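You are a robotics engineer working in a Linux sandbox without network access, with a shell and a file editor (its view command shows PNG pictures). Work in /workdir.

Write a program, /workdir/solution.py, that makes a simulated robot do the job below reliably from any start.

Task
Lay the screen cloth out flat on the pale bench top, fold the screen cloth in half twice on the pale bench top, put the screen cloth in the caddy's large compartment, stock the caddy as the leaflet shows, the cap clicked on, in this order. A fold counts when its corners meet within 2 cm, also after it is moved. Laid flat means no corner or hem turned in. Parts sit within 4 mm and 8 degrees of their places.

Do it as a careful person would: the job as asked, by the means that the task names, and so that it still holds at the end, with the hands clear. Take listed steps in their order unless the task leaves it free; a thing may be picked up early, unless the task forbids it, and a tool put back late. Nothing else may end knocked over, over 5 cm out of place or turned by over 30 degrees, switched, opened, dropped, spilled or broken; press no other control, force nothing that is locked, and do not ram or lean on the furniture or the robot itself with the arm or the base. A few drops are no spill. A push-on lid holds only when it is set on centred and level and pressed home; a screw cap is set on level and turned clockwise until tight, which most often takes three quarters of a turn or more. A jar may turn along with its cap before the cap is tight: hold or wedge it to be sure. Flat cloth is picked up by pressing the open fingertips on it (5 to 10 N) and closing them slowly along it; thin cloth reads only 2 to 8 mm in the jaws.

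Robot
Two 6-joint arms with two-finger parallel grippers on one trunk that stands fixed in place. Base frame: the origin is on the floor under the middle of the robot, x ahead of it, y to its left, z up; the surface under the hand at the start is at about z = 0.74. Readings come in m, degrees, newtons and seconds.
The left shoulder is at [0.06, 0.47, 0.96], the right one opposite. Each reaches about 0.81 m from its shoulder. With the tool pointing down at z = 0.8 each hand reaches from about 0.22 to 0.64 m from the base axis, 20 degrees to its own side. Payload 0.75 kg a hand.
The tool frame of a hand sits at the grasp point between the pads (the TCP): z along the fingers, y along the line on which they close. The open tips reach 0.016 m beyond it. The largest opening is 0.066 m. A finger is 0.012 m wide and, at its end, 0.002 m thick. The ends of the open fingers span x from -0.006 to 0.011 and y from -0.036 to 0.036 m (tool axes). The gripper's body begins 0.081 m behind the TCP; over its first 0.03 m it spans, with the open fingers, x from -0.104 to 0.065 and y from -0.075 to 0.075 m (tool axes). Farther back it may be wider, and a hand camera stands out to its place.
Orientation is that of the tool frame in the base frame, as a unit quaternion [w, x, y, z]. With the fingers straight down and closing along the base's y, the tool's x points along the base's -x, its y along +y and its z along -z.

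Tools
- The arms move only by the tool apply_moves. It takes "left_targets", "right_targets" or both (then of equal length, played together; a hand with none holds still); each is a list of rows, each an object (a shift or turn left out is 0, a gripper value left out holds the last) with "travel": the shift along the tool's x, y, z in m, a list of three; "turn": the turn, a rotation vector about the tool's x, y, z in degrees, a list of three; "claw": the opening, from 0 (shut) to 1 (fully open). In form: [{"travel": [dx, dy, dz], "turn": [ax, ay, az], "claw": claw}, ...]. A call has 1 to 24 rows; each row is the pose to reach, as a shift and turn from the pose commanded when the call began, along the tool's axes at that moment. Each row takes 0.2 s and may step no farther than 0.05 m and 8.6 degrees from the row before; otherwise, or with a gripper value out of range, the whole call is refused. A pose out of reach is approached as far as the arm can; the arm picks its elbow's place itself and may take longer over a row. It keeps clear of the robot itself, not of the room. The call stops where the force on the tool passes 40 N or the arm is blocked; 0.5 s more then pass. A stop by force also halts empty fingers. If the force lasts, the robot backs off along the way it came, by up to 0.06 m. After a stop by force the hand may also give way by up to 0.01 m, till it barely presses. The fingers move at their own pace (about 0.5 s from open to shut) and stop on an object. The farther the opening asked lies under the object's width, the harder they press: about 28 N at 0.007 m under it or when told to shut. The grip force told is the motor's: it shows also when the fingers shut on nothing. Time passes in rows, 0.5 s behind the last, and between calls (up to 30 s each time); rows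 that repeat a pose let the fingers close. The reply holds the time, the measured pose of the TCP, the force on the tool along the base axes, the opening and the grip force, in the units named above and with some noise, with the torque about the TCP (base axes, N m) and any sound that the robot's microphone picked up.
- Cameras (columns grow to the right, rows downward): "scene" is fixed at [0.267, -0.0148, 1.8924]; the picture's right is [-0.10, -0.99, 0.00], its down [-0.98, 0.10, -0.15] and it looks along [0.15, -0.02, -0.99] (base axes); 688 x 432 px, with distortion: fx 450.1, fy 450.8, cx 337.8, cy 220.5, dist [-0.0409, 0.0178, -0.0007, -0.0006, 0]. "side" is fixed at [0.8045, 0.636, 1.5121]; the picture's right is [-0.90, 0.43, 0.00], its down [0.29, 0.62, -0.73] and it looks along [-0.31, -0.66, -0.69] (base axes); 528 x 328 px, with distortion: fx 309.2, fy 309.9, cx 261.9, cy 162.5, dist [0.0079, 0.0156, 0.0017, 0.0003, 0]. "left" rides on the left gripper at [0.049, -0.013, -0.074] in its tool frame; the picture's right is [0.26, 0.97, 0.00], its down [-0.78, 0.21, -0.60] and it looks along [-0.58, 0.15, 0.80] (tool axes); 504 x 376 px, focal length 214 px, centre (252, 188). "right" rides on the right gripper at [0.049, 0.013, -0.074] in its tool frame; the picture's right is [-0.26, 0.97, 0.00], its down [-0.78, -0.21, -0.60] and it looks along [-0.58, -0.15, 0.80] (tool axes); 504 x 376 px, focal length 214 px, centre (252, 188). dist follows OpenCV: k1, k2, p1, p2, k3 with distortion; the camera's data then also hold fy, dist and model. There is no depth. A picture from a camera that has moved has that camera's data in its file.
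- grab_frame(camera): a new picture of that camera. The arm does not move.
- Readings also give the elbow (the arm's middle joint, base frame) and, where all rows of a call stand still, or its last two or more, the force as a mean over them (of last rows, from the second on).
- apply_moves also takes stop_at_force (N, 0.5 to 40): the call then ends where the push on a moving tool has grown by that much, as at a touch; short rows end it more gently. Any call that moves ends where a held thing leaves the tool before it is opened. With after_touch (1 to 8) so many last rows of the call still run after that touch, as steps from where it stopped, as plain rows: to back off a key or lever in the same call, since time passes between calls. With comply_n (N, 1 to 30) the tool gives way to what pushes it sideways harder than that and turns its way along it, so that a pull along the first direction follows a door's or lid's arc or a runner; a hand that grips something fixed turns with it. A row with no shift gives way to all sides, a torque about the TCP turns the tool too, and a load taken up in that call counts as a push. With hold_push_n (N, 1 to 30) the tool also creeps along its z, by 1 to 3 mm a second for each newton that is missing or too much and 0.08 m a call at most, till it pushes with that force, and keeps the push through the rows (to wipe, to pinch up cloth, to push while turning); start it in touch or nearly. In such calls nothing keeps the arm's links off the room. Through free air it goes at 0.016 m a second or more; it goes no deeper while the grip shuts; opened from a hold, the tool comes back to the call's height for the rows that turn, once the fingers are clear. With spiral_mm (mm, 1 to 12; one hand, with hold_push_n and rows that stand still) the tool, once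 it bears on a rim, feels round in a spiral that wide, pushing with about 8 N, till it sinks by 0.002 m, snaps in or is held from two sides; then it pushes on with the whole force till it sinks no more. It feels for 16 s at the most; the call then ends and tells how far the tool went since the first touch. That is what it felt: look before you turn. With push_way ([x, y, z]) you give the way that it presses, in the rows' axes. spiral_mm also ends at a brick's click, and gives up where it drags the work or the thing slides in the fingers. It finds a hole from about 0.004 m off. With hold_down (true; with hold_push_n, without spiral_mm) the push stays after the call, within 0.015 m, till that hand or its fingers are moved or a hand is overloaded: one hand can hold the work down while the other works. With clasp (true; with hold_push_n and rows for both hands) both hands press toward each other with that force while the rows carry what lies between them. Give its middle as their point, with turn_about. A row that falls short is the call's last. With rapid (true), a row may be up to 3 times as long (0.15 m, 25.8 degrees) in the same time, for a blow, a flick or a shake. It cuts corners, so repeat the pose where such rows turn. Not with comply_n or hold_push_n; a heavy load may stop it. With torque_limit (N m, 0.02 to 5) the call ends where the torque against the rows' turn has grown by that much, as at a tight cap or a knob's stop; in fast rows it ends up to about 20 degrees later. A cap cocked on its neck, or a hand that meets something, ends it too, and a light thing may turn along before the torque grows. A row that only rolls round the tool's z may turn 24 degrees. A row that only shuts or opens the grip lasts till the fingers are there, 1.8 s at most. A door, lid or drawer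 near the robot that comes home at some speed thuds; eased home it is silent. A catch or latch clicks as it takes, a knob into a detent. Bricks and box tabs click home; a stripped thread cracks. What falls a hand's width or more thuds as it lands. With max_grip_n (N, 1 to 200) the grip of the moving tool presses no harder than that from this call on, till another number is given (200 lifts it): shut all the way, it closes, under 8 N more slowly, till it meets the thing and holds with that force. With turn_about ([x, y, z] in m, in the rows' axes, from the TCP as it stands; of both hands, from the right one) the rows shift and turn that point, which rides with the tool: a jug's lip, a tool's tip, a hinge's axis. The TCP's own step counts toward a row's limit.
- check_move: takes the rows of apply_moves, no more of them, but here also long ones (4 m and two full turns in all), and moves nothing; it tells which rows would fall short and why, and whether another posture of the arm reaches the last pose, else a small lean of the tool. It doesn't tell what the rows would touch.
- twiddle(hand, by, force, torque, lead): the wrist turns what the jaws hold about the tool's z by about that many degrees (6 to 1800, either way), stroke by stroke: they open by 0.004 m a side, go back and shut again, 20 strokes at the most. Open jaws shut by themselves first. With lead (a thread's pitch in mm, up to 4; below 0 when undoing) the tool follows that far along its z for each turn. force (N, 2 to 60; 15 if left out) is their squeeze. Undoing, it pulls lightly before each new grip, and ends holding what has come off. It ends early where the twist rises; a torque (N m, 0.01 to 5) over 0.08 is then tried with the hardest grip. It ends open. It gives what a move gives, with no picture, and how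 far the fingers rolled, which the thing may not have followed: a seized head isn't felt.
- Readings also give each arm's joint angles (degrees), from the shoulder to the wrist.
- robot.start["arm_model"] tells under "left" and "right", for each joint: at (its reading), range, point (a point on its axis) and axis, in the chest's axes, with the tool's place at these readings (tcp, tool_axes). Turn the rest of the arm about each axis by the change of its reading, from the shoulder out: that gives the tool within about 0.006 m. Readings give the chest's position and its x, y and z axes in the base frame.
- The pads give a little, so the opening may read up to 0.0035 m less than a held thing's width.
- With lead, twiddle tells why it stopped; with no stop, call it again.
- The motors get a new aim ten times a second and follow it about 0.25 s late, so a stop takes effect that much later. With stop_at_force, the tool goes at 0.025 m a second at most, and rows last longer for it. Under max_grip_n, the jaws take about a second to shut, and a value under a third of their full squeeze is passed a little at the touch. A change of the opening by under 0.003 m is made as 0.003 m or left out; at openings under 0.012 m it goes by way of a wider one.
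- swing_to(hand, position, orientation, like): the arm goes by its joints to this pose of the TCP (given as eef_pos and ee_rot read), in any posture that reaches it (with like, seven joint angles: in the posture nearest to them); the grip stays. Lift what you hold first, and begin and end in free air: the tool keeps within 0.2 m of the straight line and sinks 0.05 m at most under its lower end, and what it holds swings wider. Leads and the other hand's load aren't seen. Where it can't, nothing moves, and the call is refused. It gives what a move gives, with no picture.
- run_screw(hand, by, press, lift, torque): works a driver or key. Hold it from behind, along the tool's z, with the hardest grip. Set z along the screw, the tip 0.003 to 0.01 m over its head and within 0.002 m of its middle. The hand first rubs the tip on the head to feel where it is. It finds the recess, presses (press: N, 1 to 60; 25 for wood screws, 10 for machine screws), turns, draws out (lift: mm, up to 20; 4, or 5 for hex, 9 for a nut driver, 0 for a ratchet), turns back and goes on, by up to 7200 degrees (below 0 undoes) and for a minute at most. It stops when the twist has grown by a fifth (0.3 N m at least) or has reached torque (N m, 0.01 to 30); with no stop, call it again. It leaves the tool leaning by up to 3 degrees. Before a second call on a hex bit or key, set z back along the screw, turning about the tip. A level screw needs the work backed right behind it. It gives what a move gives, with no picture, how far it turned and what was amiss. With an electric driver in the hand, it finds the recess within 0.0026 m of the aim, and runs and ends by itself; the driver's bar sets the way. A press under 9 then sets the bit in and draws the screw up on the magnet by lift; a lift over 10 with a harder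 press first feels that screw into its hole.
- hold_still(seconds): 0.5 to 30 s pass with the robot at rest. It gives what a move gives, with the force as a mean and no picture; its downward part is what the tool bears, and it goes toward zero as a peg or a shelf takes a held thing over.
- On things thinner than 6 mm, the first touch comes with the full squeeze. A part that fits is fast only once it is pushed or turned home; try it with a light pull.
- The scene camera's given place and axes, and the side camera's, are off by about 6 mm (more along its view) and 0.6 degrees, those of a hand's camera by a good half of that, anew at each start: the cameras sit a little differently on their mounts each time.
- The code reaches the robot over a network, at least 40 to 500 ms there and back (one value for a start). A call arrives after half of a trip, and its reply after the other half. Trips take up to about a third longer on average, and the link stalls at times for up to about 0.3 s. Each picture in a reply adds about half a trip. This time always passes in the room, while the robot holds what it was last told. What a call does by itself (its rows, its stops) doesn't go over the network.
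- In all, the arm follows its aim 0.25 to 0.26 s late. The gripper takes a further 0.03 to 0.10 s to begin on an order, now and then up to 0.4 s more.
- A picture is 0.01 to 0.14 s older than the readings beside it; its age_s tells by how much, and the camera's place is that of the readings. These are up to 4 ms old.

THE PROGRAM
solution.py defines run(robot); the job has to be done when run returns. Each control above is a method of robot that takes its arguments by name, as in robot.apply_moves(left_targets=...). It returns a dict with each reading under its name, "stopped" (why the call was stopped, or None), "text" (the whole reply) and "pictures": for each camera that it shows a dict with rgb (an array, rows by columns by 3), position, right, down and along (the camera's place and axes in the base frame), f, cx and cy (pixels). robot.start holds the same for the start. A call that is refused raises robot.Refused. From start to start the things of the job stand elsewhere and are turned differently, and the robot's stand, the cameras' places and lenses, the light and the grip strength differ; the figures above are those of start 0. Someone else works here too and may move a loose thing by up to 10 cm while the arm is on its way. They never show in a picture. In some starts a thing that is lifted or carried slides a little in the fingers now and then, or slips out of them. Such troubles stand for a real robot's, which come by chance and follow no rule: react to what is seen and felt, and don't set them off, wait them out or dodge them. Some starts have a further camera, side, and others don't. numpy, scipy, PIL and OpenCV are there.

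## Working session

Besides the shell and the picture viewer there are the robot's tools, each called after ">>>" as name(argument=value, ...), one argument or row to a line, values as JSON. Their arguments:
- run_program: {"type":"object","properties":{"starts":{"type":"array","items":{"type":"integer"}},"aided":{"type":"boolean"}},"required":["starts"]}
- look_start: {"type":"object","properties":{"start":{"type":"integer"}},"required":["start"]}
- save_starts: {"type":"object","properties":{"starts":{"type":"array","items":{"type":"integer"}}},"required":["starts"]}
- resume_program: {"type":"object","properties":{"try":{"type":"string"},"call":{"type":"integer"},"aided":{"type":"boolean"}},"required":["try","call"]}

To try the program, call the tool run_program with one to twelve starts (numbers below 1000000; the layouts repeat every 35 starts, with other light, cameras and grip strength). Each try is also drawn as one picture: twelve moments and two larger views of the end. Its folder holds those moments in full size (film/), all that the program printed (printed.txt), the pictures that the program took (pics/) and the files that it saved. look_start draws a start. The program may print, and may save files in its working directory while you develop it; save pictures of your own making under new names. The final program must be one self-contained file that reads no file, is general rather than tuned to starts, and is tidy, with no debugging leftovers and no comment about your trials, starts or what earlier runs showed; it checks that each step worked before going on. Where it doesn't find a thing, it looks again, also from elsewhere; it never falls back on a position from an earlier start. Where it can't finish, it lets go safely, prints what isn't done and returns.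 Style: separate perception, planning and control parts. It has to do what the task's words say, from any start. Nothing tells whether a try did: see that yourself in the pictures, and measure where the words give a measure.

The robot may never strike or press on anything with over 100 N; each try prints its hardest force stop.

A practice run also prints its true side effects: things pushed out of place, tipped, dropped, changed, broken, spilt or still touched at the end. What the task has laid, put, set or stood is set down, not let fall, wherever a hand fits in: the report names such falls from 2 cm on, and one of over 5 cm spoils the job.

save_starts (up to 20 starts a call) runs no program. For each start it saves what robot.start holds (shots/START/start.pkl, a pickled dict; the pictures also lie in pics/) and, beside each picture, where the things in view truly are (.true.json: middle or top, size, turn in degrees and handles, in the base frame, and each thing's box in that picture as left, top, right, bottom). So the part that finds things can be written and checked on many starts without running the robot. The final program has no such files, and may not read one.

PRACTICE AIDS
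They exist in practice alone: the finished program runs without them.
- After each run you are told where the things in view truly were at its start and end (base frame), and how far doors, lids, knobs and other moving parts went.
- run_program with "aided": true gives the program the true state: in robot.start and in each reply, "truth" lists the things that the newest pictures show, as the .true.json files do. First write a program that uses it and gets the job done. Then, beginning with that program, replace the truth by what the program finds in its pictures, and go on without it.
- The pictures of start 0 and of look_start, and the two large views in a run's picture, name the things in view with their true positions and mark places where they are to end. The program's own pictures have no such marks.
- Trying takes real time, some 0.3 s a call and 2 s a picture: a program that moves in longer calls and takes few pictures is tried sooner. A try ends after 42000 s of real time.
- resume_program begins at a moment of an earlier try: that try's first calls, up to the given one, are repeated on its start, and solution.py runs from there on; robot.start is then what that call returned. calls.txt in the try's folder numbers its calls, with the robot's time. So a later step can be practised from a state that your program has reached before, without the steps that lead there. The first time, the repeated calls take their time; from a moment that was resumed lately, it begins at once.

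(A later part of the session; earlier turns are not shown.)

```bash
cd /workdir/dev; python3 f2.py 067 | cut -c1-150; grep -h "f1[1-5] corners\|LAYERS" ../runs/066_start32/log.txt | cut -c1-200;  grep -h "f2[0-5] corners\|f2[0-2] area" ../runs/067_start38/log.txt | cut -c1-200
```

```text
38 407 [328.2, -70.7] -18 [30, 0] [[331.2, -87.9], [446.8, -106.1]] -99: P55 h55 
      u [124 148 149 144] v [64 65 63 65] z [14 18 18 25] max 25 top 0.768 share 1.01 [149.7, 153.0]
      u [127 151 151 145] v [63 64 61 64] z [15 20 19 25] max 24 top 0.767 share 1.02 [150.5, 153.6] OK
38 1024 [329.7, -69.6] -17 [27, -8] [[345.3, -75.6], [457.7, -93.4]] -99: P42 h42 
      u [136 142 156 142] v [67 40 57 56] z [6 1 16 24] max 28 top 0.764 share 1.03 [148.6, 157.9]
      u [142 144 155 141] v [66 39 57 56] z [4 1 18 25] max 29 top 0.765 share 1.04 [149.8, 160.5]
39 362 [313.5, -55.7] -17 [27, -8] [[307.1, -90.0], [420.9, -108.0]] -99: P84 h22 
      u [140 148 142 140] v [120 103 47 46] z [2 5 7 14] max 74 top 0.77 share 1.11 [154.7, 194.7]
      u [140 149 142 140] v [121 104 47 47] z [2 5 7 14] max 74 top 0.77 share 1.11 [155.9, 193.1]
39 894 [314.6, -55.3] -18 [30, 0] [[306.4, -89.9], [421.6, -108.1]] -99: P66 h48 
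      u [137 158 159 134] v [70 55 55 56] z [3 1 2 25] max 34 top 0.766 share 1.03 [151.2, 160.6]
      u [141 160 160 136] v [68 55 55 55] z [3 1 3 25] max 34 top 0.765 share 1.04 [149.4, 161.4]
42 334 [311.6, -62.3] -18 [30, 0] [[314.6, -79.4], [429.4, -97.6]] -99: P33 h33 
      u [135 152 146 146] v [66 64 59 62] z [8 5 6 8] max 17 top 0.757 share 1.01 [149.9, 151.4]
      u [142 154 149 149] v [63 61 56 59] z [5 3 5 7] max 13 top 0.756 share 1.01 [149.9, 152.0] OK
42 596 [311.6, -61.2] -18 [27, -8] [[314.7, -79.4], [429.3, -97.6]] -99: P33 h33 
      u [115 147 154 163] v [47 20 22 21] z [4 1 2 7] max 55 top 0.77 share 0.98 [152.2, 163.1]
42 979 [315.9, -60.9] -19 [30, -4] [[316.0, -79.6], [428.0, -97.4]] -99: P30 h30 
      u [123 135 120 118] v [79 69 147 142] z [1 1 1 3] max 79 top 0.769 share 1.14 [179.6, 191.3]
48 263 [360.3, -76.5] -28 [30, 0] [[379.5, -76.0], [490.5, -110.0]] -107: P65 h53 
      u [138 146 150 140] v [74 72 65 76] z [2 2 8 8] max 16 top 0.757 share 1.04 [151.2, 157.3]
      u [139 146 149 139] v [72 69 63 73] z [2 2 8 8] max 15 top 0.757 share 1.03 [150.3, 156.3]
48 657 [361.9, -75.2] -27 [27, -8] [[379.8, -76.1], [490.2, -109.9]] -107: P43 h43 
      u [150 161 131 125] v [84 80 53 62] z [4 9 15 11] max 40 top 0.758 share 1.15 [162.4, 170.3]
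      u [150 161 131 125] v [83 79 52 61] z [4 9 15 11] max 40 top 0.758 share 1.15 [162.6, 170.3]
49 263 [345.7, -64.0] -27 [30, -4] [[360.2, -76.1], [467.8, -108.9]] -107: P42 h20 
      u [143 155 155 148] v [75 71 63 63] z [1 5 13 18] max 21 top 0.758 share 1.03 [150.0, 153.6]
      u [148 159 157 150] v [75 72 63 63] z [1 6 13 18] max 21 top 0.758 share 1.04 [150.6, 154.6] OK
49 603 [344.1, -63.4] -27 [27, -8] [[359.2, -75.7], [468.8, -109.3]] -107: P81 h39 
      u [149 159 149 149] v [27 15 53 59] z [3 1 1 6] max 45 top 0.773 share 1.04 [155.0, 173.3]
      u [149 159 149 149] v [27 15 53 59] z [3 1 1 6] max 45 top 0.773 share 1.04 [155.0, 172.9]
52 187 [327.2, -59.0] -17 [27, -8] [[344.7, -77.5], [458.3, -95.5]] -99: P37 h34 
      u [133 137 170 155] v [58 53 40 46] z [1 3 9 7] max 43 top 0.763 share 1.05 [149.4, 168.9]
      u [133 137 170 154] v [59 53 40 46] z [1 3 9 7] max 43 top 0.763 share 1.05 [150.0, 168.7]
52 416 [328.3, -57.0] -17 [30, 0] [[345.9, -69.5], [457.1, -103.5]] -107: P37 h37 
      u [132 149 151 147] v [79 77 67 70] z [9 8 4 7] max 23 top 0.755 share 1.03 [151.5, 154.5]
      u [136 152 153 149] v [72 70 61 65] z [8 8 4 8] max 21 top 0.756 share 1.03 [152.6, 155.2]
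54 429 [361.2, -79.3] -28 [27, -8] [[390.0, -67.7], [500.0, -101.3]] -107: P38 h38 
54 649 [358.4, -78.4] -27 [30, 0] [[389.1, -67.4], [500.9, -101.6]] -107: P67 h34 
      u [127 143 147 144] v [51 44 48 58] z [1 1 2 3] max 20 top 0.766 share 1.02 [153.0, 159.2]
      u [140 151 149 146] v [48 43 49 57] z [1 2 4 4] max 15 top 0.76 share 1.04 [153.6, 159.9]
57 600 [329.5, -67.6] -18 [30, 0] [[322.6, -77.4], [434.4, -111.6]] -107: P38 h35 
      u [151 161 162 154] v [57 47 39 45] z [3 10 6 9] max 21 top 0.758 share 1.00 [153.8, 158.7]
      u [152 163 165 156] v [71 62 55 60] z [4 10 6 9] max 21 top 0.753 share 1.05 [157.1, 157.2]
57 912 [325.9, -68.5] -16 [27, -8] [[334.0, -85.5], [448.0, -103.5]] -99: P46 h27 
      u [141 176 199 158] v [52 6 -10 49] z [1 1 10 4] max 85 top 0.768 share 1.15 [160.0, 197.5]
      u [141 176 199 158] v [52 6 -10 49] z [1 1 10 4] max 85 top 0.768 share 1.15 [160.1, 197.4]
[330 t687] f11 corners [[331, -135, 742], [619, -117, 751], [620, 159, 752], [333, 159, 741]] gaps [289, 412, 294, 276, 398, 287] open 0.97 top 0.755 
[332 t687] f12 corners [[331, -135, 742], [619, -117, 751], [620, 159, 752], [333, 159, 741]] gaps [289, 412, 294, 276, 398, 287] open 0.97 top 0.755 
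[353 t728] f13 corners [[457, -209, 741], [455, -196, 752], [545, 75, 754], [547, 74, 741]] gaps [17, 298, 297, 286, 285, 13] open 0.51 top 0.757 
[403 t811] f14 corners [[516, 55, 745], [503, 34, 741], [516, 52, 760], [516, 59, 749]] gaps [25, 15, 6, 29, 29, 13] open 0.26 top 0.763 
[403 t811] LAYERS u [127 149 153 146] v [57 69 68 69] z [ 1  5  9 20] max 29 top 0.763 share 1.02 [151.9, 152.9]
[403 t811] LAYERS u [127 149 153 146] v [57 69 68 69] z [ 1  5  9 20] max 29 top 0.763 share 1.02 [151.9, 152.9]
[414 t838] f15 corners [[585, -253, 751], [583, -256, 745], [584, -258, 762], [585, -252, 753]] gaps [7, 12, 2, 17, 9, 11] open 0.25 top 0.766 
[414 t838] LAYERS u [148 151 152 146] v [69 71 71 70] z [ 5 11 13 22] max 17 top 0.766 share 1.02 [150.0, 151.5]
[414 t838] LAYERS u [148 151 152 146] v [69 71 71 70] z [ 5 11 13 22] max 17 top 0.766 share 1.02 [150.0, 151.5]
[386 t916] f20 corners [[267, -203, 744], [285, 91, 749], [576, 72, 743], [553, -220, 741]] gaps [295, 414, 287, 292, 411, 293] open 0.98 top 0.749 
[386 t916] f20 area 0.986 sides [291.9, 278.2, 288.6, 286.9] bulge [8.8, 3.4, 6.9, 3.3] miss [3.2, 3.7, 1.8, 3.6] FLAT
[388 t916] f21 corners [[267, -203, 744], [285, 91, 749], [576, 72, 743], [553, -220, 741]] gaps [295, 414, 287, 292, 411, 293] open 0.98 top 0.749 
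[388 t916] f21 area 0.985 sides [291.8, 278.3, 288.6, 286.9] bulge [8.8, 3.4, 7.0, 3.3] miss [3.4, 3.8, 1.2, 3.5] FLAT
[406 t960] f22 corners [[418, -256, 742], [510, 26, 741], [512, 24, 745], [420, -256, 743]] gaps [297, 295, 2, 5, 296, 295] open 0.51 top 0.751 
[406 t960] f22 area 0.498 sides [288.8, 137.1, 290.3, 144.4] bulge [2.8, 2.3, 7.3, 4.7] miss [3.3, 3.4, 1.7, 4.2] 
[449 t1052] f23 corners [[462, 14, 758], [460, 15, 758], [461, 10, 765], [459, -10, 754]] gaps [2, 8, 25, 9, 25, 23] open 0.27 top 0.768 
[459 t1078] f24 corners [[498, -40, 760], [495, -40, 759], [499, -46, 765], [501, -63, 755]] gaps [3, 8, 24, 9, 24, 20] open 0.26 top 0.767 
[470 t1106] f25 corners [[528, -301, 750], [525, -302, 751], [527, -309, 756], [529, -307, 745]] gaps [3, 10, 8, 9, 9, 11] open 0.26 top 0.761 
```

```bash
cd /workdir/dev; cat > t23.py <<'E'
def clog(tag): pass
def next_variant():
    n=int(open('/workdir/dev/count').read()); open('/workdir/dev/count','w').write(str(n+1)); return VARIANTS[n%len(VARIANTS)]
def run(robot):
    global RIDGE_GATHER,RIDGE_LIFT,RIDGE_DRAWS
    rig=begin(robot,ST); V=next_variant(); log('VARIANT',V); g,l,d,o,h=np.array(V[:5])/1000; RIDGE_GATHER,RIDGE_LIFT,RIDGE_DRAWS=g,l,(d,)
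    try:
        bench=Bench(rig.look('scene',1)); bench.fold_faces=rig.extra['faces']; setup(bench)
        first,grips,paths,way=needed(plan_second_fold(rig.errors,bench)); R=replace(grips['right'],opening=o); E=rig.errors['right']
        pinch(rig,{'left':first},l); rig.move('left',grips['left'].above(l),speed=0.06)
        rig.travel({'right':beside_ridge(E,R)},openings={'right':FULL_OPENING if END_VIEW else o})
        if END_VIEW:
            p=[reaching(E,at_height(R.place+0.075*direction(R.yaw)+s*direction(R.yaw-90),BENCH_Z+z),R.yaw+165) for z,s in ((0.16,0.1),(0.03,0.01))]
            log('apart',arms_apart({'left':rig.arms['left'].goal,'right':p[1]}))
            rig.travel({'right':p[0]}); rig.move('right',p[1]); see(rig,'end',('right',)); rig.move('right',p[0]); rig.travel({'right':beside_ridge(E,R)},openings={'right':o})
        rig.move('right',R.above(0.06)); see(rig,'ridge',('right',))
        rig.move('right',R.above(h),speed=0.08); log('tip z',mm(rig.arms['right'].pose.tip[2]-BENCH_Z)); see(rig,'down',('right',))
        close_slowly(rig,{'right':R}); see(rig,'closed',('right',))
        k=int(np.argmax([p.tip[2] for p in paths['left']]))+1
        follow(rig,{s:p[:k] for s,p in paths.items()}); see(rig,'hang',('side',))
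    except Exception: log(traceback.format_exc())
    log('real',time.time()-T0)
E
echo 0 > count; echo "ST='084_start43/st2_255.pkl'; END_VIEW=1; VARIANTS=[(46,15,35,40,10),(58,15,35,30,16),(46,30,35,34,18),(46,45,30,34,22)]" > var.py; python3 build.py dbg.py x3.py t23.py var.py
```

```text
(no output)
```

>>> resume_program(
  try="084_start43",
  call=255,
  aided=true,
)

```text
start 43: the program ran to its end; ended at 571 s after 25 calls; force stops 0; side effects: screen cloth is still touched; picture: runs/087_start43/film.png
truly, at the start (base frame, m): screen cloth middle [0.482, 0.129, 0.761], its own corners [[0.588, 0.13, 0.752], [0.52, 0.164, 0.741], [0.427, 0.138, 0.741], [0.501, 0.018, 0.776]], 23% lying open; pale bench top top [0.595, -0.19, 0.74], turned 90.0 degrees; caddy's large compartment top [0.414, -0.485, 0.744], turned -90.0 degrees; screen cleaner middle [0.449, 0.195, 0.799], turned -136.0 degrees; dusting brush middle [0.28, 0.135, 0.8], turned -90.0 degrees; swab tube middle [0.308, 0.28, 0.785], turned 4.0 degrees; air bulb middle [0.377, 0.016, 0.801], turned 172.0 degrees; pump cap middle [0.275, 0.024, 0.759], turned -177.0 degrees; supplies tray middle [0.28, 0.13, 0.749], turned -90.0 degrees
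truly, at the end (base frame, m): screen cloth middle [0.388, -0.048, 0.838], its own corners [[0.472, -0.077, 0.794], [0.383, -0.078, 0.741], [0.418, -0.023, 0.741], [0.465, -0.074, 0.778]], 11% lying open; pale bench top top [0.595, -0.19, 0.74], turned 90.0 degrees; caddy's large compartment top [0.414, -0.485, 0.744], turned -90.0 degrees; screen cleaner middle [0.457, 0.364, 0.799], turned -92.0 degrees; dusting brush middle [0.28, 0.134, 0.8], turned -90.0 degrees; swab tube middle [0.308, 0.28, 0.785], turned 4.0 degrees; air bulb middle [0.414, 0.245, 0.801], turned -157.0 degrees; pump cap middle [0.355, 0.362, 0.755], turned 110.0 degrees; supplies tray middle [0.28, 0.129, 0.749], turned -90.0 degrees; caddy leaflet middle [0.775, -0.195, 0.873], turned -93.0 degrees; cleaning caddy middle [0.45, -0.485, 0.758], turned -90.0 degrees
```

>>> resume_program(
  try="084_start43",
  call=255,
  aided=true,
)

```text
start 43: the program ran to its end; ended at 572 s after 25 calls; force stops 0; side effects: screen cloth is still touched; picture: runs/088_start43/film.png
truly, at the start (base frame, m): screen cloth middle [0.482, 0.129, 0.761], its own corners [[0.588, 0.13, 0.752], [0.52, 0.164, 0.741], [0.427, 0.138, 0.741], [0.501, 0.018, 0.776]], 23% lying open; pale bench top top [0.595, -0.19, 0.74], turned 90.0 degrees; caddy's large compartment top [0.414, -0.485, 0.744], turned -90.0 degrees; screen cleaner middle [0.449, 0.195, 0.799], turned -136.0 degrees; dusting brush middle [0.28, 0.135, 0.8], turned -90.0 degrees; swab tube middle [0.308, 0.28, 0.785], turned 4.0 degrees; air bulb middle [0.377, 0.016, 0.801], turned 172.0 degrees; pump cap middle [0.275, 0.024, 0.759], turned -177.0 degrees; supplies tray middle [0.28, 0.13, 0.749],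 turned -90.0 degrees
truly, at the end (base frame, m): screen cloth middle [0.402, -0.052, 0.849], its own corners [[0.476, -0.079, 0.796], [0.474, -0.074, 0.788], [0.457, -0.062, 0.761], [0.472, -0.068, 0.783]], 7% lying open; pale bench top top [0.595, -0.19, 0.74], turned 90.0 degrees; caddy's large compartment top [0.414, -0.485, 0.744], turned -90.0 degrees; screen cleaner middle [0.457, 0.364, 0.799], turned -92.0 degrees; dusting brush middle [0.28, 0.134, 0.8], turned -90.0 degrees; swab tube middle [0.308, 0.28, 0.785], turned 4.0 degrees; air bulb middle [0.414, 0.245, 0.801], turned -157.0 degrees; pump cap middle [0.355, 0.362, 0.755], turned 110.0 degrees; supplies tray middle [0.28, 0.129, 0.749], turned -90.0 degrees; caddy leaflet middle [0.775, -0.195, 0.873], turned -93.0 degrees; cleaning caddy middle [0.45, -0.485, 0.758], turned -90.0 degrees
```

>>> resume_program(
  try="084_start43",
  call=255,
  aided=true,
)

```text
start 43: the program ran to its end; ended at 572 s after 26 calls; force stops 0; side effects: screen cloth is still touched; picture: runs/089_start43/film.png
truly, at the start (base frame, m): screen cloth middle [0.482, 0.129, 0.761], its own corners [[0.588, 0.13, 0.752], [0.52, 0.164, 0.741], [0.427, 0.138, 0.741], [0.501, 0.018, 0.776]], 23% lying open; pale bench top top [0.595, -0.19, 0.74], turned 90.0 degrees; caddy's large compartment top [0.414, -0.485, 0.744], turned -90.0 degrees; screen cleaner middle [0.449, 0.195, 0.799], turned -136.0 degrees; dusting brush middle [0.28, 0.135, 0.8], turned -90.0 degrees; swab tube middle [0.308, 0.28, 0.785], turned 4.0 degrees; air bulb middle [0.377, 0.016, 0.801], turned 172.0 degrees; pump cap middle [0.275, 0.024, 0.759], turned -177.0 degrees; supplies tray middle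 [0.28, 0.13, 0.749], turned -90.0 degrees
truly, at the end (base frame, m): screen cloth middle [0.401, -0.058, 0.851], its own corners [[0.465, -0.098, 0.792], [0.456, -0.102, 0.783], [0.47, -0.077, 0.781], [0.475, -0.078, 0.791]], 9% lying open; pale bench top top [0.595, -0.19, 0.74], turned 90.0 degrees; caddy's large compartment top [0.414, -0.485, 0.744], turned -90.0 degrees; screen cleaner middle [0.457, 0.364, 0.799], turned -92.0 degrees; dusting brush middle [0.28, 0.134, 0.8], turned -90.0 degrees; swab tube middle [0.308, 0.28, 0.785], turned 4.0 degrees; air bulb middle [0.414, 0.245, 0.801], turned -157.0 degrees; pump cap middle [0.355, 0.362, 0.755], turned 110.0 degrees; supplies tray middle [0.28, 0.129, 0.749], turned -90.0 degrees; caddy leaflet middle [0.775, -0.195, 0.873], turned -93.0 degrees; cleaning caddy middle [0.45, -0.485, 0.758], turned -90.0 degrees
```

>>> resume_program(
  try="084_start43",
  call=255,
  aided=true,
)

```text
start 43: the program ran to its end; ended at 571 s after 25 calls; force stops 0; side effects: screen cloth is still touched; picture: runs/090_start43/film.png
truly, at the start (base frame, m): screen cloth middle [0.482, 0.129, 0.761], its own corners [[0.588, 0.13, 0.752], [0.52, 0.164, 0.741], [0.427, 0.138, 0.741], [0.501, 0.018, 0.776]], 23% lying open; pale bench top top [0.595, -0.19, 0.74], turned 90.0 degrees; caddy's large compartment top [0.414, -0.485, 0.744], turned -90.0 degrees; screen cleaner middle [0.449, 0.195, 0.799], turned -136.0 degrees; dusting brush middle [0.28, 0.135, 0.8], turned -90.0 degrees; swab tube middle [0.308, 0.28, 0.785], turned 4.0 degrees; air bulb middle [0.377, 0.016, 0.801], turned 172.0 degrees; pump cap middle [0.275, 0.024, 0.759], turned -177.0 degrees; supplies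 tray middle [0.28, 0.13, 0.749], turned -90.0 degrees
truly, at the end (base frame, m): screen cloth middle [0.407, -0.058, 0.851], its own corners [[0.478, -0.089, 0.793], [0.468, -0.085, 0.779], [0.471, -0.075, 0.779], [0.481, -0.079, 0.793]], 7% lying open; pale bench top top [0.595, -0.19, 0.74], turned 90.0 degrees; caddy's large compartment top [0.414, -0.485, 0.744], turned -90.0 degrees; screen cleaner middle [0.457, 0.364, 0.799], turned -92.0 degrees; dusting brush middle [0.28, 0.134, 0.8], turned -90.0 degrees; swab tube middle [0.308, 0.28, 0.785], turned 4.0 degrees; air bulb middle [0.414, 0.245, 0.801], turned -157.0 degrees; pump cap middle [0.355, 0.362, 0.755], turned 110.0 degrees; supplies tray middle [0.28, 0.129, 0.749], turned -90.0 degrees; caddy leaflet middle [0.775, -0.195, 0.873], turned -93.0 degrees; cleaning caddy middle [0.45, -0.485, 0.758], turned -90.0 degrees
```

```bash
cd /workdir/dev; grep -h "VARIANT\|TR \|tip z\|rror\|ishap\|real" ../runs/08[7-9]_start43/log.txt ../runs/090_start43/log.txt | cut -d' ' -f3- | cut -c1-150; rm -f ../view/a.png; python3 z.py 4 '08[7-9]_start43/s*end*' '090_start43/s*end*' '08[7-9]_start43/s*down*' '090_start43/s*down*'
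```

```text
VARIANT (46, 15, 35, 40, 10)
TR end u [ 122  123 -125 -124] v [114 113 108 110] z [2 1 7 9] max 247 xy 247 top 0.775 w [0.0038, 0.0654]
TR ridge u [ 122  123 -124 -124] v [114 113 107 110] z [2 1 7 9] max 247 xy 247 top 0.775 w [0.0038, 0.0395]
tip z 13.5
TR down u [ 122  123 -124 -124] v [114 113 107 110] z [2 1 7 9] max 247 xy 247 top 0.775 w [0.0038, 0.0395]
TR closed u [ 110  110 -124 -118] v [120 119 107 112] z [2 1 7 5] max 235 xy 235 top 0.773 w [0.0038, 0.0084]
TR hang u [ -8  30 -35 -18] v [109  30  35 101] z [53  1  1 38] max 102 xy 88 top 0.927 w [0.0038, 0.0084]
real 115.68090415000916
VARIANT (58, 15, 35, 30, 16)
TR end u [ 123  123 -127 -126] v [113 112 107 109] z [2 1 7 9] max 250 xy 250 top 0.776 w [0.0046, 0.0654]
TR ridge u [ 123  123 -127 -126] v [113 112 107 108] z [2 1 7 9] max 250 xy 250 top 0.776 w [0.0046, 0.0296]
tip z 19.5
TR down u [ 123  123 -127 -126] v [113 112 107 108] z [2 1 7 9] max 250 xy 250 top 0.776 w [0.0046, 0.0296]
TR closed u [ 118  115 -125 -112] v [116 116 107 112] z [3 1 7 3] max 243 xy 243 top 0.778 w [0.0046, 0.0038]
TR hang u [ 7 -1 -6 -8] v [115 109  86 102] z [54 47 20 41] max 47 xy 32 top 0.929 w [0.0046, 0.0038]
real 108.2611632347107
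VARIANT (46, 30, 35, 34, 18)
TR end u [ 113  114 -118 -116] v [112 113 108 109] z [3 1 6 8] max 233 xy 233 top 0.787 w [0.0019, 0.0654]
TR ridge u [ 113  114 -117 -116] v [112 113 109 109] z [3 1 6 8] max 232 xy 232 top 0.787 w [0.0019, 0.0334]
tip z 20.6
TR down u [ 113  114 -117 -116] v [112 113 109 109] z [3 1 6 8] max 232 xy 232 top 0.787 w [0.0019, 0.0334]
TR closed u [ 113  114 -112 -112] v [112 113 109 110] z [3 1 6 8] max 227 xy 227 top 0.787 w [0.0019, 0.0042]
TR hang u [14 22 -8 -8] v [111 104 105 110] z [52 43 40 51] max 32 xy 31 top 0.935 w [0.0019, 0.0042]
real 101.47875833511353
VARIANT (46, 45, 30, 34, 22)
TR end u [ 112  114 -115 -113] v [111 112 107 108] z [3 1 7 8] max 229 xy 229 top 0.801 w [0.0027, 0.0654]
TR ridge u [ 112  114 -115 -113] v [111 112 107 108] z [3 1 7 8] max 229 xy 229 top 0.801 w [0.0027, 0.0334]
tip z 25.5
TR down u [ 112  114 -115 -113] v [111 112 107 108] z [3 1 7 8] max 229 xy 229 top 0.801 w [0.0027, 0.0334]
TR closed u [ 112  114 -114 -112] v [111 111 106 108] z [3 1 7 8] max 228 xy 228 top 0.801 w [0.0027, 0.0038]
TR hang u [  3  -2 -12 -13] v [120 107 106 117] z [53 40 39 53] max 24 xy 20 top 0.937 w [0.0027, 0.0038]
real 96.25939631462097
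```

View /workdir/view/a.png

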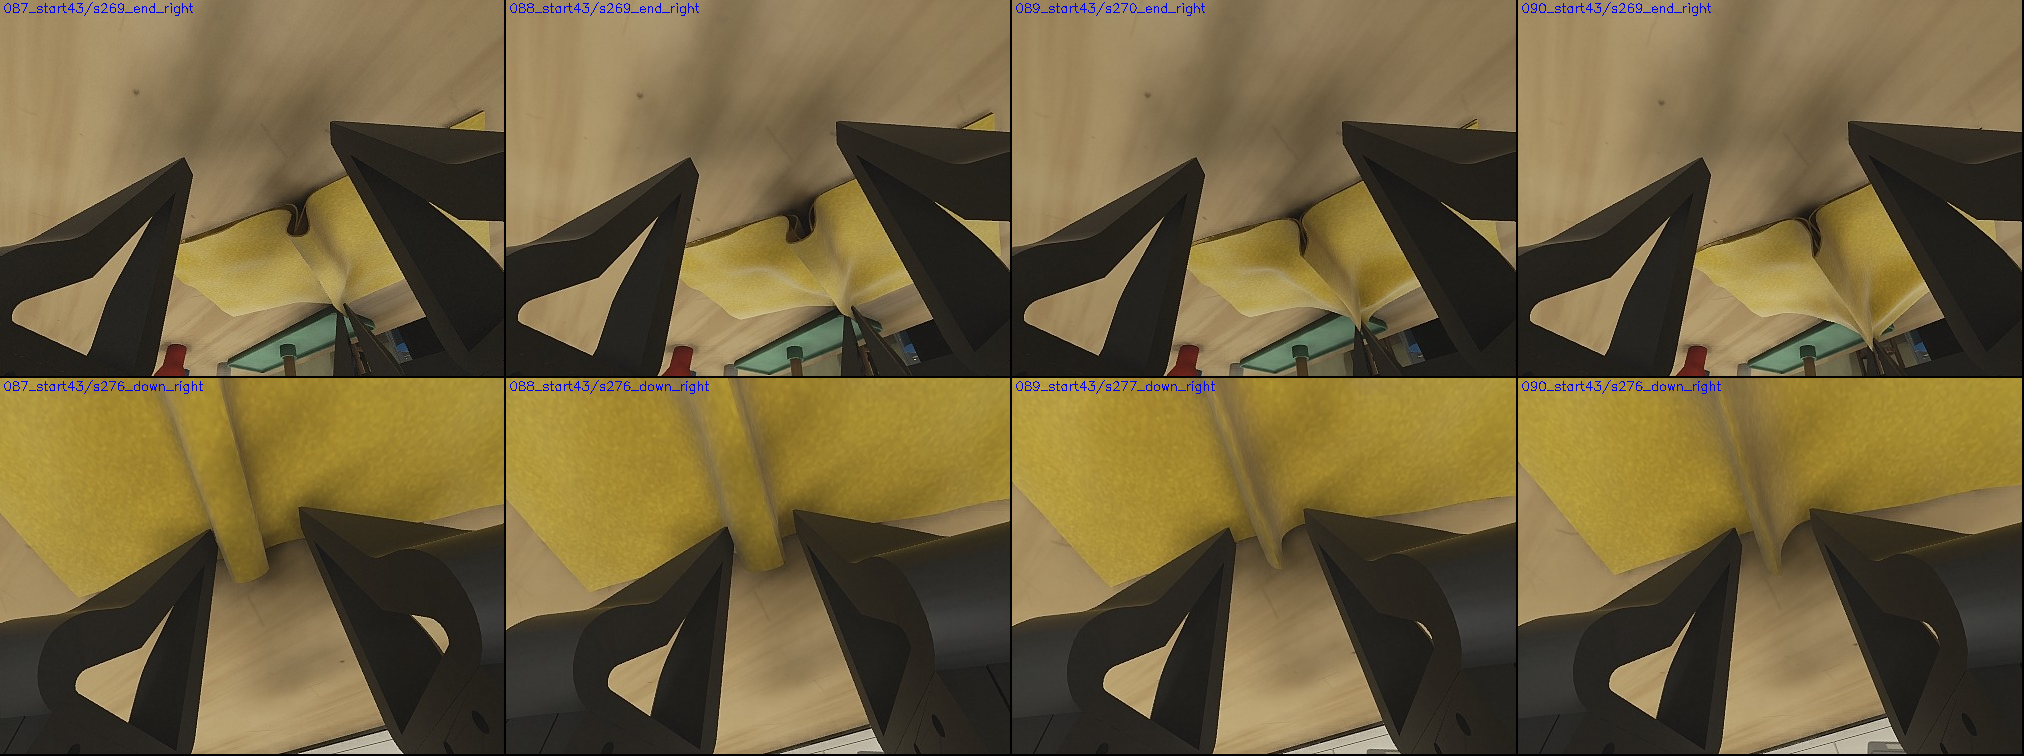

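```bash
cd /workdir/dev; python3 - <<'E'
s=open('t23.py').read()
s=s.replace("see(rig,'ridge',('right',))","").replace("see(rig,'closed',('right',))","log('w',[a.width for a in rig.arms.values()])")
s=s.replace("follow(rig,{s:p[:k] for s,p in paths.items()}); see(rig,'hang',('side',))","follow(rig,paths); slip_out(rig,SIDES); bench.fold_faces=direction(way); survey(rig,bench); layers(bench,ORD[0])")
open('t23.py','w').write(s)
E
echo 0 > count; echo "ST='084_start43/st2_255.pkl'; END_VIEW=0; VARIANTS=[(46,35,35,40,13),(46,45,26,40,14),(40,40,35,40,13),(46,40,26,44,11),(46,55,20,40,16)]" > var.py; python3 build.py dbg.py x3.py t23.py var.py
```

```text
(no output)
```

>>> resume_program(
  try="084_start43",
  call=255,
  aided=true,
)

```text
start 43: the program ran to its end; ended at 570 s after 25 calls; force stops 0; side effects: none; picture: runs/091_start43/film.png
truly, at the start (base frame, m): screen cloth middle [0.482, 0.129, 0.761], its own corners [[0.588, 0.13, 0.752], [0.52, 0.164, 0.741], [0.427, 0.138, 0.741], [0.501, 0.018, 0.776]], 23% lying open; pale bench top top [0.595, -0.19, 0.74], turned 90.0 degrees; caddy's large compartment top [0.414, -0.485, 0.744], turned -90.0 degrees; screen cleaner middle [0.449, 0.195, 0.799], turned -136.0 degrees; dusting brush middle [0.28, 0.135, 0.8], turned -90.0 degrees; swab tube middle [0.308, 0.28, 0.785], turned 4.0 degrees; air bulb middle [0.377, 0.016, 0.801], turned 172.0 degrees; pump cap middle [0.275, 0.024, 0.759], turned -177.0 degrees; supplies tray middle [0.28, 0.13, 0.749], turned -90.0 degrees
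truly, at the end (base frame, m): screen cloth middle [0.405, -0.039, 0.745], its own corners [[0.491, -0.006, 0.742], [0.485, 0.012, 0.741], [0.498, 0.005, 0.747], [0.5, -0.002, 0.746]], 27% lying open; pale bench top top [0.595, -0.19, 0.74], turned 90.0 degrees; caddy's large compartment top [0.414, -0.485, 0.744], turned -90.0 degrees; screen cleaner middle [0.457, 0.364, 0.799], turned -92.0 degrees; dusting brush middle [0.28, 0.134, 0.8], turned -90.0 degrees; swab tube middle [0.308, 0.28, 0.785], turned 4.0 degrees; air bulb middle [0.414, 0.245, 0.801], turned -157.0 degrees; pump cap middle [0.355, 0.362, 0.755], turned 110.0 degrees; supplies tray middle [0.28, 0.129, 0.749], turned -90.0 degrees
```

>>> resume_program(
  try="084_start43",
  call=255,
  aided=true,
)

```text
start 43: the program ran to its end; ended at 568 s after 24 calls; force stops 0; side effects: none; picture: runs/092_start43/film.png
truly, at the start (base frame, m): screen cloth middle [0.482, 0.129, 0.761], its own corners [[0.588, 0.13, 0.752], [0.52, 0.164, 0.741], [0.427, 0.138, 0.741], [0.501, 0.018, 0.776]], 23% lying open; pale bench top top [0.595, -0.19, 0.74], turned 90.0 degrees; caddy's large compartment top [0.414, -0.485, 0.744], turned -90.0 degrees; screen cleaner middle [0.449, 0.195, 0.799], turned -136.0 degrees; dusting brush middle [0.28, 0.135, 0.8], turned -90.0 degrees; swab tube middle [0.308, 0.28, 0.785], turned 4.0 degrees; air bulb middle [0.377, 0.016, 0.801], turned 172.0 degrees; pump cap middle [0.275, 0.024, 0.759], turned -177.0 degrees; supplies tray middle [0.28, 0.13, 0.749], turned -90.0 degrees
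truly, at the end (base frame, m): screen cloth middle [0.406, -0.037, 0.746], its own corners [[0.495, -0.006, 0.742], [0.489, 0.009, 0.741], [0.499, 0.008, 0.747], [0.499, -0.003, 0.746]], 27% lying open; pale bench top top [0.595, -0.19, 0.74], turned 90.0 degrees; caddy's large compartment top [0.414, -0.485, 0.744], turned -90.0 degrees; screen cleaner middle [0.457, 0.364, 0.799], turned -92.0 degrees; dusting brush middle [0.28, 0.134, 0.8], turned -90.0 degrees; swab tube middle [0.308, 0.28, 0.785], turned 4.0 degrees; air bulb middle [0.414, 0.245, 0.801], turned -157.0 degrees; pump cap middle [0.355, 0.362, 0.755], turned 110.0 degrees; supplies tray middle [0.28, 0.129, 0.749], turned -90.0 degrees
```

>>> resume_program(
  try="084_start43",
  call=255,
  aided=true,
)

```text
start 43: the program ran to its end; ended at 568 s after 24 calls; force stops 0; side effects: none; picture: runs/093_start43/film.png
truly, at the start (base frame, m): screen cloth middle [0.482, 0.129, 0.761], its own corners [[0.588, 0.13, 0.752], [0.52, 0.164, 0.741], [0.427, 0.138, 0.741], [0.501, 0.018, 0.776]], 23% lying open; pale bench top top [0.595, -0.19, 0.74], turned 90.0 degrees; caddy's large compartment top [0.414, -0.485, 0.744], turned -90.0 degrees; screen cleaner middle [0.449, 0.195, 0.799], turned -136.0 degrees; dusting brush middle [0.28, 0.135, 0.8], turned -90.0 degrees; swab tube middle [0.308, 0.28, 0.785], turned 4.0 degrees; air bulb middle [0.377, 0.016, 0.801], turned 172.0 degrees; pump cap middle [0.275, 0.024, 0.759], turned -177.0 degrees; supplies tray middle [0.28, 0.13, 0.749], turned -90.0 degrees
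truly, at the end (base frame, m): screen cloth middle [0.408, -0.041, 0.746], its own corners [[0.5, -0.016, 0.742], [0.494, 0.004, 0.741], [0.5, 0.002, 0.746], [0.5, -0.01, 0.746]], 27% lying open; pale bench top top [0.595, -0.19, 0.74], turned 90.0 degrees; caddy's large compartment top [0.414, -0.485, 0.744], turned -90.0 degrees; screen cleaner middle [0.457, 0.364, 0.799], turned -92.0 degrees; dusting brush middle [0.28, 0.134, 0.8], turned -90.0 degrees; swab tube middle [0.308, 0.28, 0.785], turned 4.0 degrees; air bulb middle [0.414, 0.245, 0.801], turned -157.0 degrees; pump cap middle [0.355, 0.362, 0.755], turned 110.0 degrees; supplies tray middle [0.28, 0.129, 0.749], turned -90.0 degrees
```

>>> resume_program(
  try="084_start43",
  call=255,
  aided=true,
)

```text
start 43: the program ran to its end; ended at 570 s after 25 calls; force stops 0; side effects: none; picture: runs/094_start43/film.png
truly, at the start (base frame, m): screen cloth middle [0.482, 0.129, 0.761], its own corners [[0.588, 0.13, 0.752], [0.52, 0.164, 0.741], [0.427, 0.138, 0.741], [0.501, 0.018, 0.776]], 23% lying open; pale bench top top [0.595, -0.19, 0.74], turned 90.0 degrees; caddy's large compartment top [0.414, -0.485, 0.744], turned -90.0 degrees; screen cleaner middle [0.449, 0.195, 0.799], turned -136.0 degrees; dusting brush middle [0.28, 0.135, 0.8], turned -90.0 degrees; swab tube middle [0.308, 0.28, 0.785], turned 4.0 degrees; air bulb middle [0.377, 0.016, 0.801], turned 172.0 degrees; pump cap middle [0.275, 0.024, 0.759], turned -177.0 degrees; supplies tray middle [0.28, 0.13, 0.749], turned -90.0 degrees
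truly, at the end (base frame, m): screen cloth middle [0.404, -0.039, 0.746], its own corners [[0.487, -0.003, 0.741], [0.484, 0.01, 0.741], [0.498, 0.006, 0.745], [0.499, -0.005, 0.744]], 27% lying open; pale bench top top [0.595, -0.19, 0.74], turned 90.0 degrees; caddy's large compartment top [0.414, -0.485, 0.744], turned -90.0 degrees; screen cleaner middle [0.457, 0.364, 0.799], turned -92.0 degrees; dusting brush middle [0.28, 0.134, 0.8], turned -90.0 degrees; swab tube middle [0.308, 0.28, 0.785], turned 4.0 degrees; air bulb middle [0.414, 0.245, 0.801], turned -157.0 degrees; pump cap middle [0.355, 0.362, 0.755], turned 110.0 degrees; supplies tray middle [0.28, 0.129, 0.749], turned -90.0 degrees
```

>>> resume_program(
  try="084_start43",
  call=255,
  aided=true,
)

```text
start 43: the program ran to its end; ended at 568 s after 24 calls; force stops 0; side effects: none; picture: runs/095_start43/film.png
truly, at the start (base frame, m): screen cloth middle [0.482, 0.129, 0.761], its own corners [[0.588, 0.13, 0.752], [0.52, 0.164, 0.741], [0.427, 0.138, 0.741], [0.501, 0.018, 0.776]], 23% lying open; pale bench top top [0.595, -0.19, 0.74], turned 90.0 degrees; caddy's large compartment top [0.414, -0.485, 0.744], turned -90.0 degrees; screen cleaner middle [0.449, 0.195, 0.799], turned -136.0 degrees; dusting brush middle [0.28, 0.135, 0.8], turned -90.0 degrees; swab tube middle [0.308, 0.28, 0.785], turned 4.0 degrees; air bulb middle [0.377, 0.016, 0.801], turned 172.0 degrees; pump cap middle [0.275, 0.024, 0.759], turned -177.0 degrees; supplies tray middle [0.28, 0.13, 0.749], turned -90.0 degrees
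truly, at the end (base frame, m): screen cloth middle [0.404, -0.034, 0.746], its own corners [[0.491, 0.001, 0.741], [0.486, 0.016, 0.741], [0.496, 0.014, 0.745], [0.496, 0.0, 0.745]], 27% lying open; pale bench top top [0.595, -0.19, 0.74], turned 90.0 degrees; caddy's large compartment top [0.414, -0.485, 0.744], turned -90.0 degrees; screen cleaner middle [0.457, 0.364, 0.799], turned -92.0 degrees; dusting brush middle [0.28, 0.134, 0.8], turned -90.0 degrees; swab tube middle [0.308, 0.28, 0.785], turned 4.0 degrees; air bulb middle [0.414, 0.245, 0.801], turned -157.0 degrees; pump cap middle [0.355, 0.362, 0.755], turned 110.0 degrees; supplies tray middle [0.28, 0.129, 0.749], turned -90.0 degrees
```

```bash
cd /workdir/dev; grep -h "VARIANT\|TR \|\] w \|LAYERS\|rror\|ishap" ../runs/09[1-5]_start43/log.txt | cut -d' ' -f3- | cut -c1-150; rm -f ../view/a.png; python3 z.py 3 '09[1-5]_start43/s*down*'
```

```text
VARIANT (46, 35, 35, 40, 13)
TR down u [ 114  116 -118 -116] v [111 112 106 106] z [3 1 7 8] max 234 xy 234 top 0.791 w [0.0023, 0.0395]
w [0.0023, 0.0038]
LAYERS u [139 153 152 147] v [57 44 59 63] z [2 1 7 6] max 21 top 0.767 share 1.03 [154.3, 156.8]
VARIANT (46, 45, 26, 40, 14)
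TR down u [ 121  121 -124 -124] v [107 107 104 107] z [3 1 6 8] max 245 xy 245 top 0.801 w [0.0019, 0.0395]
w [0.0019, 0.0034]
LAYERS u [141 152 156 146] v [58 46 56 60] z [2 1 7 6] max 16 top 0.767 share 1.02 [152.4, 156.5]
VARIANT (40, 40, 35, 40, 13)
TR down u [ 114  116 -114 -113] v [109 108 108 109] z [3 1 7 8] max 230 xy 230 top 0.795 w [0.0023, 0.0395]
w [0.0023, 0.0042]
LAYERS u [140 155 156 145] v [62 47 54 59] z [2 1 6 6] max 21 top 0.769 share 1.00 [148.7, 154.3]
VARIANT (46, 40, 26, 44, 11)
TR down u [ 119  120 -121 -120] v [112 113 109 111] z [3 1 7 9] max 241 xy 241 top 0.795 w [0.0023, 0.0433]
w [0.0023, 0.0042]
LAYERS u [141 151 154 144] v [51 42 57 62] z [1 1 5 4] max 21 top 0.768 share 1.04 [156.2, 159.5]
VARIANT (46, 55, 20, 40, 16)
TR down u [ 117  119 -122 -122] v [107 108 104 107] z [3 1 6 8] max 240 xy 240 top 0.812 w [0.0023, 0.0395]
w [0.0023, 0.0042]
LAYERS u [145 156 159 146] v [54 43 53 59] z [1 1 5 5] max 19 top 0.766 share 1.03 [153.3, 157.8]
```

View /workdir/view/a.png

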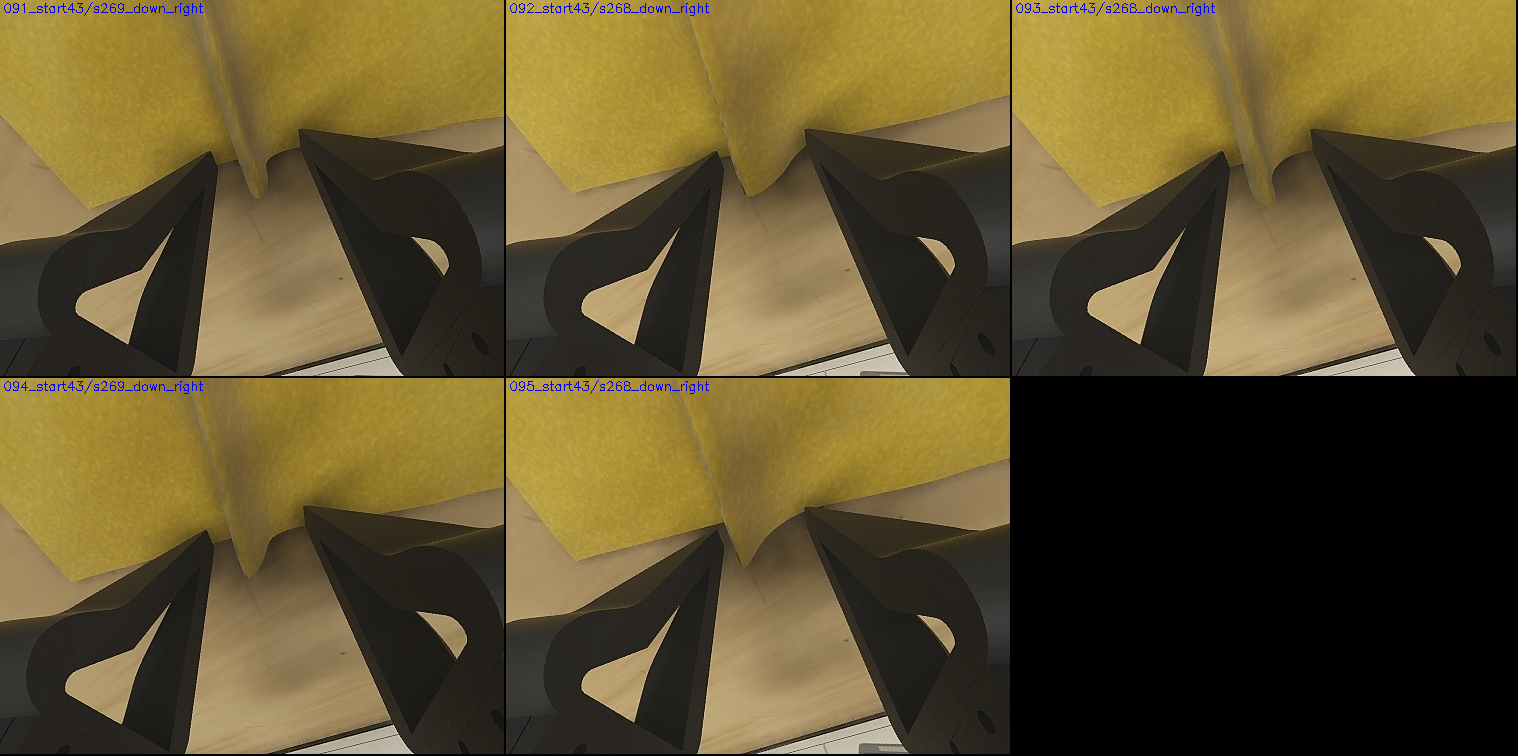

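```bash
cd /workdir/dev; python3 - <<'E'
from ed import *
sub('src/34_plan_folds.py',("first = Pinch(fold + 0.015 * inward,","first = Pinch(fold + INSET * inward,"))
s=open('t23.py').read()
s=s.replace("global RIDGE_GATHER,","global INSET,RIDGE_SPAN,RIDGE_GATHER,").replace("=g,l,(d,)","=g,l,(d,); INSET=V[5]/1000; RIDGE_SPAN=V[6]/1000")
s=s.replace("pinch(rig,{'left':first},l);","pinch(rig,{'left':first},l); shot(rig.look('left'),'left');")
open('t23.py','w').write(s)
E
echo 0 > count; echo "ST='084_start43/st2_255.pkl'; END_VIEW=0; VARIANTS=[(58,35,35,40,12,15,115),(58,30,35,40,12,15,112),(46,35,35,40,12,9,118),(52,35,35,40,12,21,110)]" > var.py; python3 build.py dbg.py x3.py t23.py var.py
```

```text
(no output)
```

>>> resume_program(
  try="084_start43",
  call=255,
  aided=true,
)

```text
start 43: the program ran to its end; ended at 574 s after 26 calls; force stops 0; side effects: none; picture: runs/096_start43/film.png
truly, at the start (base frame, m): screen cloth middle [0.482, 0.129, 0.761], its own corners [[0.588, 0.13, 0.752], [0.52, 0.164, 0.741], [0.427, 0.138, 0.741], [0.501, 0.018, 0.776]], 23% lying open; pale bench top top [0.595, -0.19, 0.74], turned 90.0 degrees; caddy's large compartment top [0.414, -0.485, 0.744], turned -90.0 degrees; screen cleaner middle [0.449, 0.195, 0.799], turned -136.0 degrees; dusting brush middle [0.28, 0.135, 0.8], turned -90.0 degrees; swab tube middle [0.308, 0.28, 0.785], turned 4.0 degrees; air bulb middle [0.377, 0.016, 0.801], turned 172.0 degrees; pump cap middle [0.275, 0.024, 0.759], turned -177.0 degrees; supplies tray middle [0.28, 0.13, 0.749], turned -90.0 degrees
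truly, at the end (base frame, m): screen cloth middle [0.405, -0.043, 0.745], its own corners [[0.497, -0.034, 0.743], [0.492, -0.019, 0.741], [0.493, 0.02, 0.748], [0.496, 0.002, 0.742]], 29% lying open; pale bench top top [0.595, -0.19, 0.74], turned 90.0 degrees; caddy's large compartment top [0.414, -0.485, 0.744], turned -90.0 degrees; screen cleaner middle [0.457, 0.364, 0.799], turned -92.0 degrees; dusting brush middle [0.28, 0.134, 0.8], turned -90.0 degrees; swab tube middle [0.308, 0.28, 0.785], turned 4.0 degrees; air bulb middle [0.414, 0.245, 0.801], turned -157.0 degrees; pump cap middle [0.355, 0.362, 0.755], turned 110.0 degrees; supplies tray middle [0.28, 0.129, 0.749], turned -90.0 degrees
```

>>> resume_program(
  try="084_start43",
  call=255,
  aided=true,
)

```text
start 43: the program ran to its end; ended at 569 s after 25 calls; force stops 0; side effects: none; picture: runs/097_start43/film.png
truly, at the start (base frame, m): screen cloth middle [0.482, 0.129, 0.761], its own corners [[0.588, 0.13, 0.752], [0.52, 0.164, 0.741], [0.427, 0.138, 0.741], [0.501, 0.018, 0.776]], 23% lying open; pale bench top top [0.595, -0.19, 0.74], turned 90.0 degrees; caddy's large compartment top [0.414, -0.485, 0.744], turned -90.0 degrees; screen cleaner middle [0.449, 0.195, 0.799], turned -136.0 degrees; dusting brush middle [0.28, 0.135, 0.8], turned -90.0 degrees; swab tube middle [0.308, 0.28, 0.785], turned 4.0 degrees; air bulb middle [0.377, 0.016, 0.801], turned 172.0 degrees; pump cap middle [0.275, 0.024, 0.759], turned -177.0 degrees; supplies tray middle [0.28, 0.13, 0.749], turned -90.0 degrees
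truly, at the end (base frame, m): screen cloth middle [0.42, -0.043, 0.744], its own corners [[0.507, -0.009, 0.742], [0.504, 0.001, 0.741], [0.514, -0.002, 0.746], [0.515, -0.012, 0.746]], 27% lying open; pale bench top top [0.595, -0.19, 0.74], turned 90.0 degrees; caddy's large compartment top [0.414, -0.485, 0.744], turned -90.0 degrees; screen cleaner middle [0.457, 0.364, 0.799], turned -92.0 degrees; dusting brush middle [0.28, 0.134, 0.8], turned -90.0 degrees; swab tube middle [0.308, 0.28, 0.785], turned 4.0 degrees; air bulb middle [0.414, 0.245, 0.801], turned -157.0 degrees; pump cap middle [0.355, 0.362, 0.755], turned 110.0 degrees; supplies tray middle [0.28, 0.129, 0.749], turned -90.0 degrees
```

>>> resume_program(
  try="084_start43",
  call=255,
  aided=true,
)

```text
start 43: the program ran to its end; ended at 568 s after 25 calls; force stops 0; side effects: none; picture: runs/098_start43/film.png
truly, at the start (base frame, m): screen cloth middle [0.482, 0.129, 0.761], its own corners [[0.588, 0.13, 0.752], [0.52, 0.164, 0.741], [0.427, 0.138, 0.741], [0.501, 0.018, 0.776]], 23% lying open; pale bench top top [0.595, -0.19, 0.74], turned 90.0 degrees; caddy's large compartment top [0.414, -0.485, 0.744], turned -90.0 degrees; screen cleaner middle [0.449, 0.195, 0.799], turned -136.0 degrees; dusting brush middle [0.28, 0.135, 0.8], turned -90.0 degrees; swab tube middle [0.308, 0.28, 0.785], turned 4.0 degrees; air bulb middle [0.377, 0.016, 0.801], turned 172.0 degrees; pump cap middle [0.275, 0.024, 0.759], turned -177.0 degrees; supplies tray middle [0.28, 0.13, 0.749], turned -90.0 degrees
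truly, at the end (base frame, m): screen cloth middle [0.409, -0.035, 0.746], its own corners [[0.497, -0.001, 0.742], [0.496, 0.005, 0.742], [0.493, 0.026, 0.747], [0.498, 0.001, 0.746]], 27% lying open; pale bench top top [0.595, -0.19, 0.74], turned 90.0 degrees; caddy's large compartment top [0.414, -0.485, 0.744], turned -90.0 degrees; screen cleaner middle [0.457, 0.364, 0.799], turned -92.0 degrees; dusting brush middle [0.28, 0.134, 0.8], turned -90.0 degrees; swab tube middle [0.308, 0.28, 0.785], turned 4.0 degrees; air bulb middle [0.414, 0.245, 0.801], turned -157.0 degrees; pump cap middle [0.355, 0.362, 0.755], turned 110.0 degrees; supplies tray middle [0.28, 0.129, 0.749], turned -90.0 degrees
```

>>> resume_program(
  try="084_start43",
  call=255,
  aided=true,
)

```text
start 43: the program ran to its end; ended at 570 s after 26 calls; force stops 0; side effects: none; picture: runs/099_start43/film.png
truly, at the start (base frame, m): screen cloth middle [0.482, 0.129, 0.761], its own corners [[0.588, 0.13, 0.752], [0.52, 0.164, 0.741], [0.427, 0.138, 0.741], [0.501, 0.018, 0.776]], 23% lying open; pale bench top top [0.595, -0.19, 0.74], turned 90.0 degrees; caddy's large compartment top [0.414, -0.485, 0.744], turned -90.0 degrees; screen cleaner middle [0.449, 0.195, 0.799], turned -136.0 degrees; dusting brush middle [0.28, 0.135, 0.8], turned -90.0 degrees; swab tube middle [0.308, 0.28, 0.785], turned 4.0 degrees; air bulb middle [0.377, 0.016, 0.801], turned 172.0 degrees; pump cap middle [0.275, 0.024, 0.759], turned -177.0 degrees; supplies tray middle [0.28, 0.13, 0.749], turned -90.0 degrees
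truly, at the end (base frame, m): screen cloth middle [0.377, -0.008, 0.75], its own corners [[0.504, -0.016, 0.742], [0.305, 0.021, 0.748], [0.384, 0.047, 0.741], [0.503, -0.011, 0.742]], 34% lying open; pale bench top top [0.595, -0.19, 0.74], turned 90.0 degrees; caddy's large compartment top [0.414, -0.485, 0.744], turned -90.0 degrees; screen cleaner middle [0.457, 0.364, 0.799], turned -92.0 degrees; dusting brush middle [0.28, 0.134, 0.8], turned -90.0 degrees; swab tube middle [0.308, 0.28, 0.785], turned 4.0 degrees; air bulb middle [0.414, 0.245, 0.801], turned -157.0 degrees; pump cap middle [0.355, 0.362, 0.755], turned 110.0 degrees; supplies tray middle [0.28, 0.129, 0.749], turned -90.0 degrees
```

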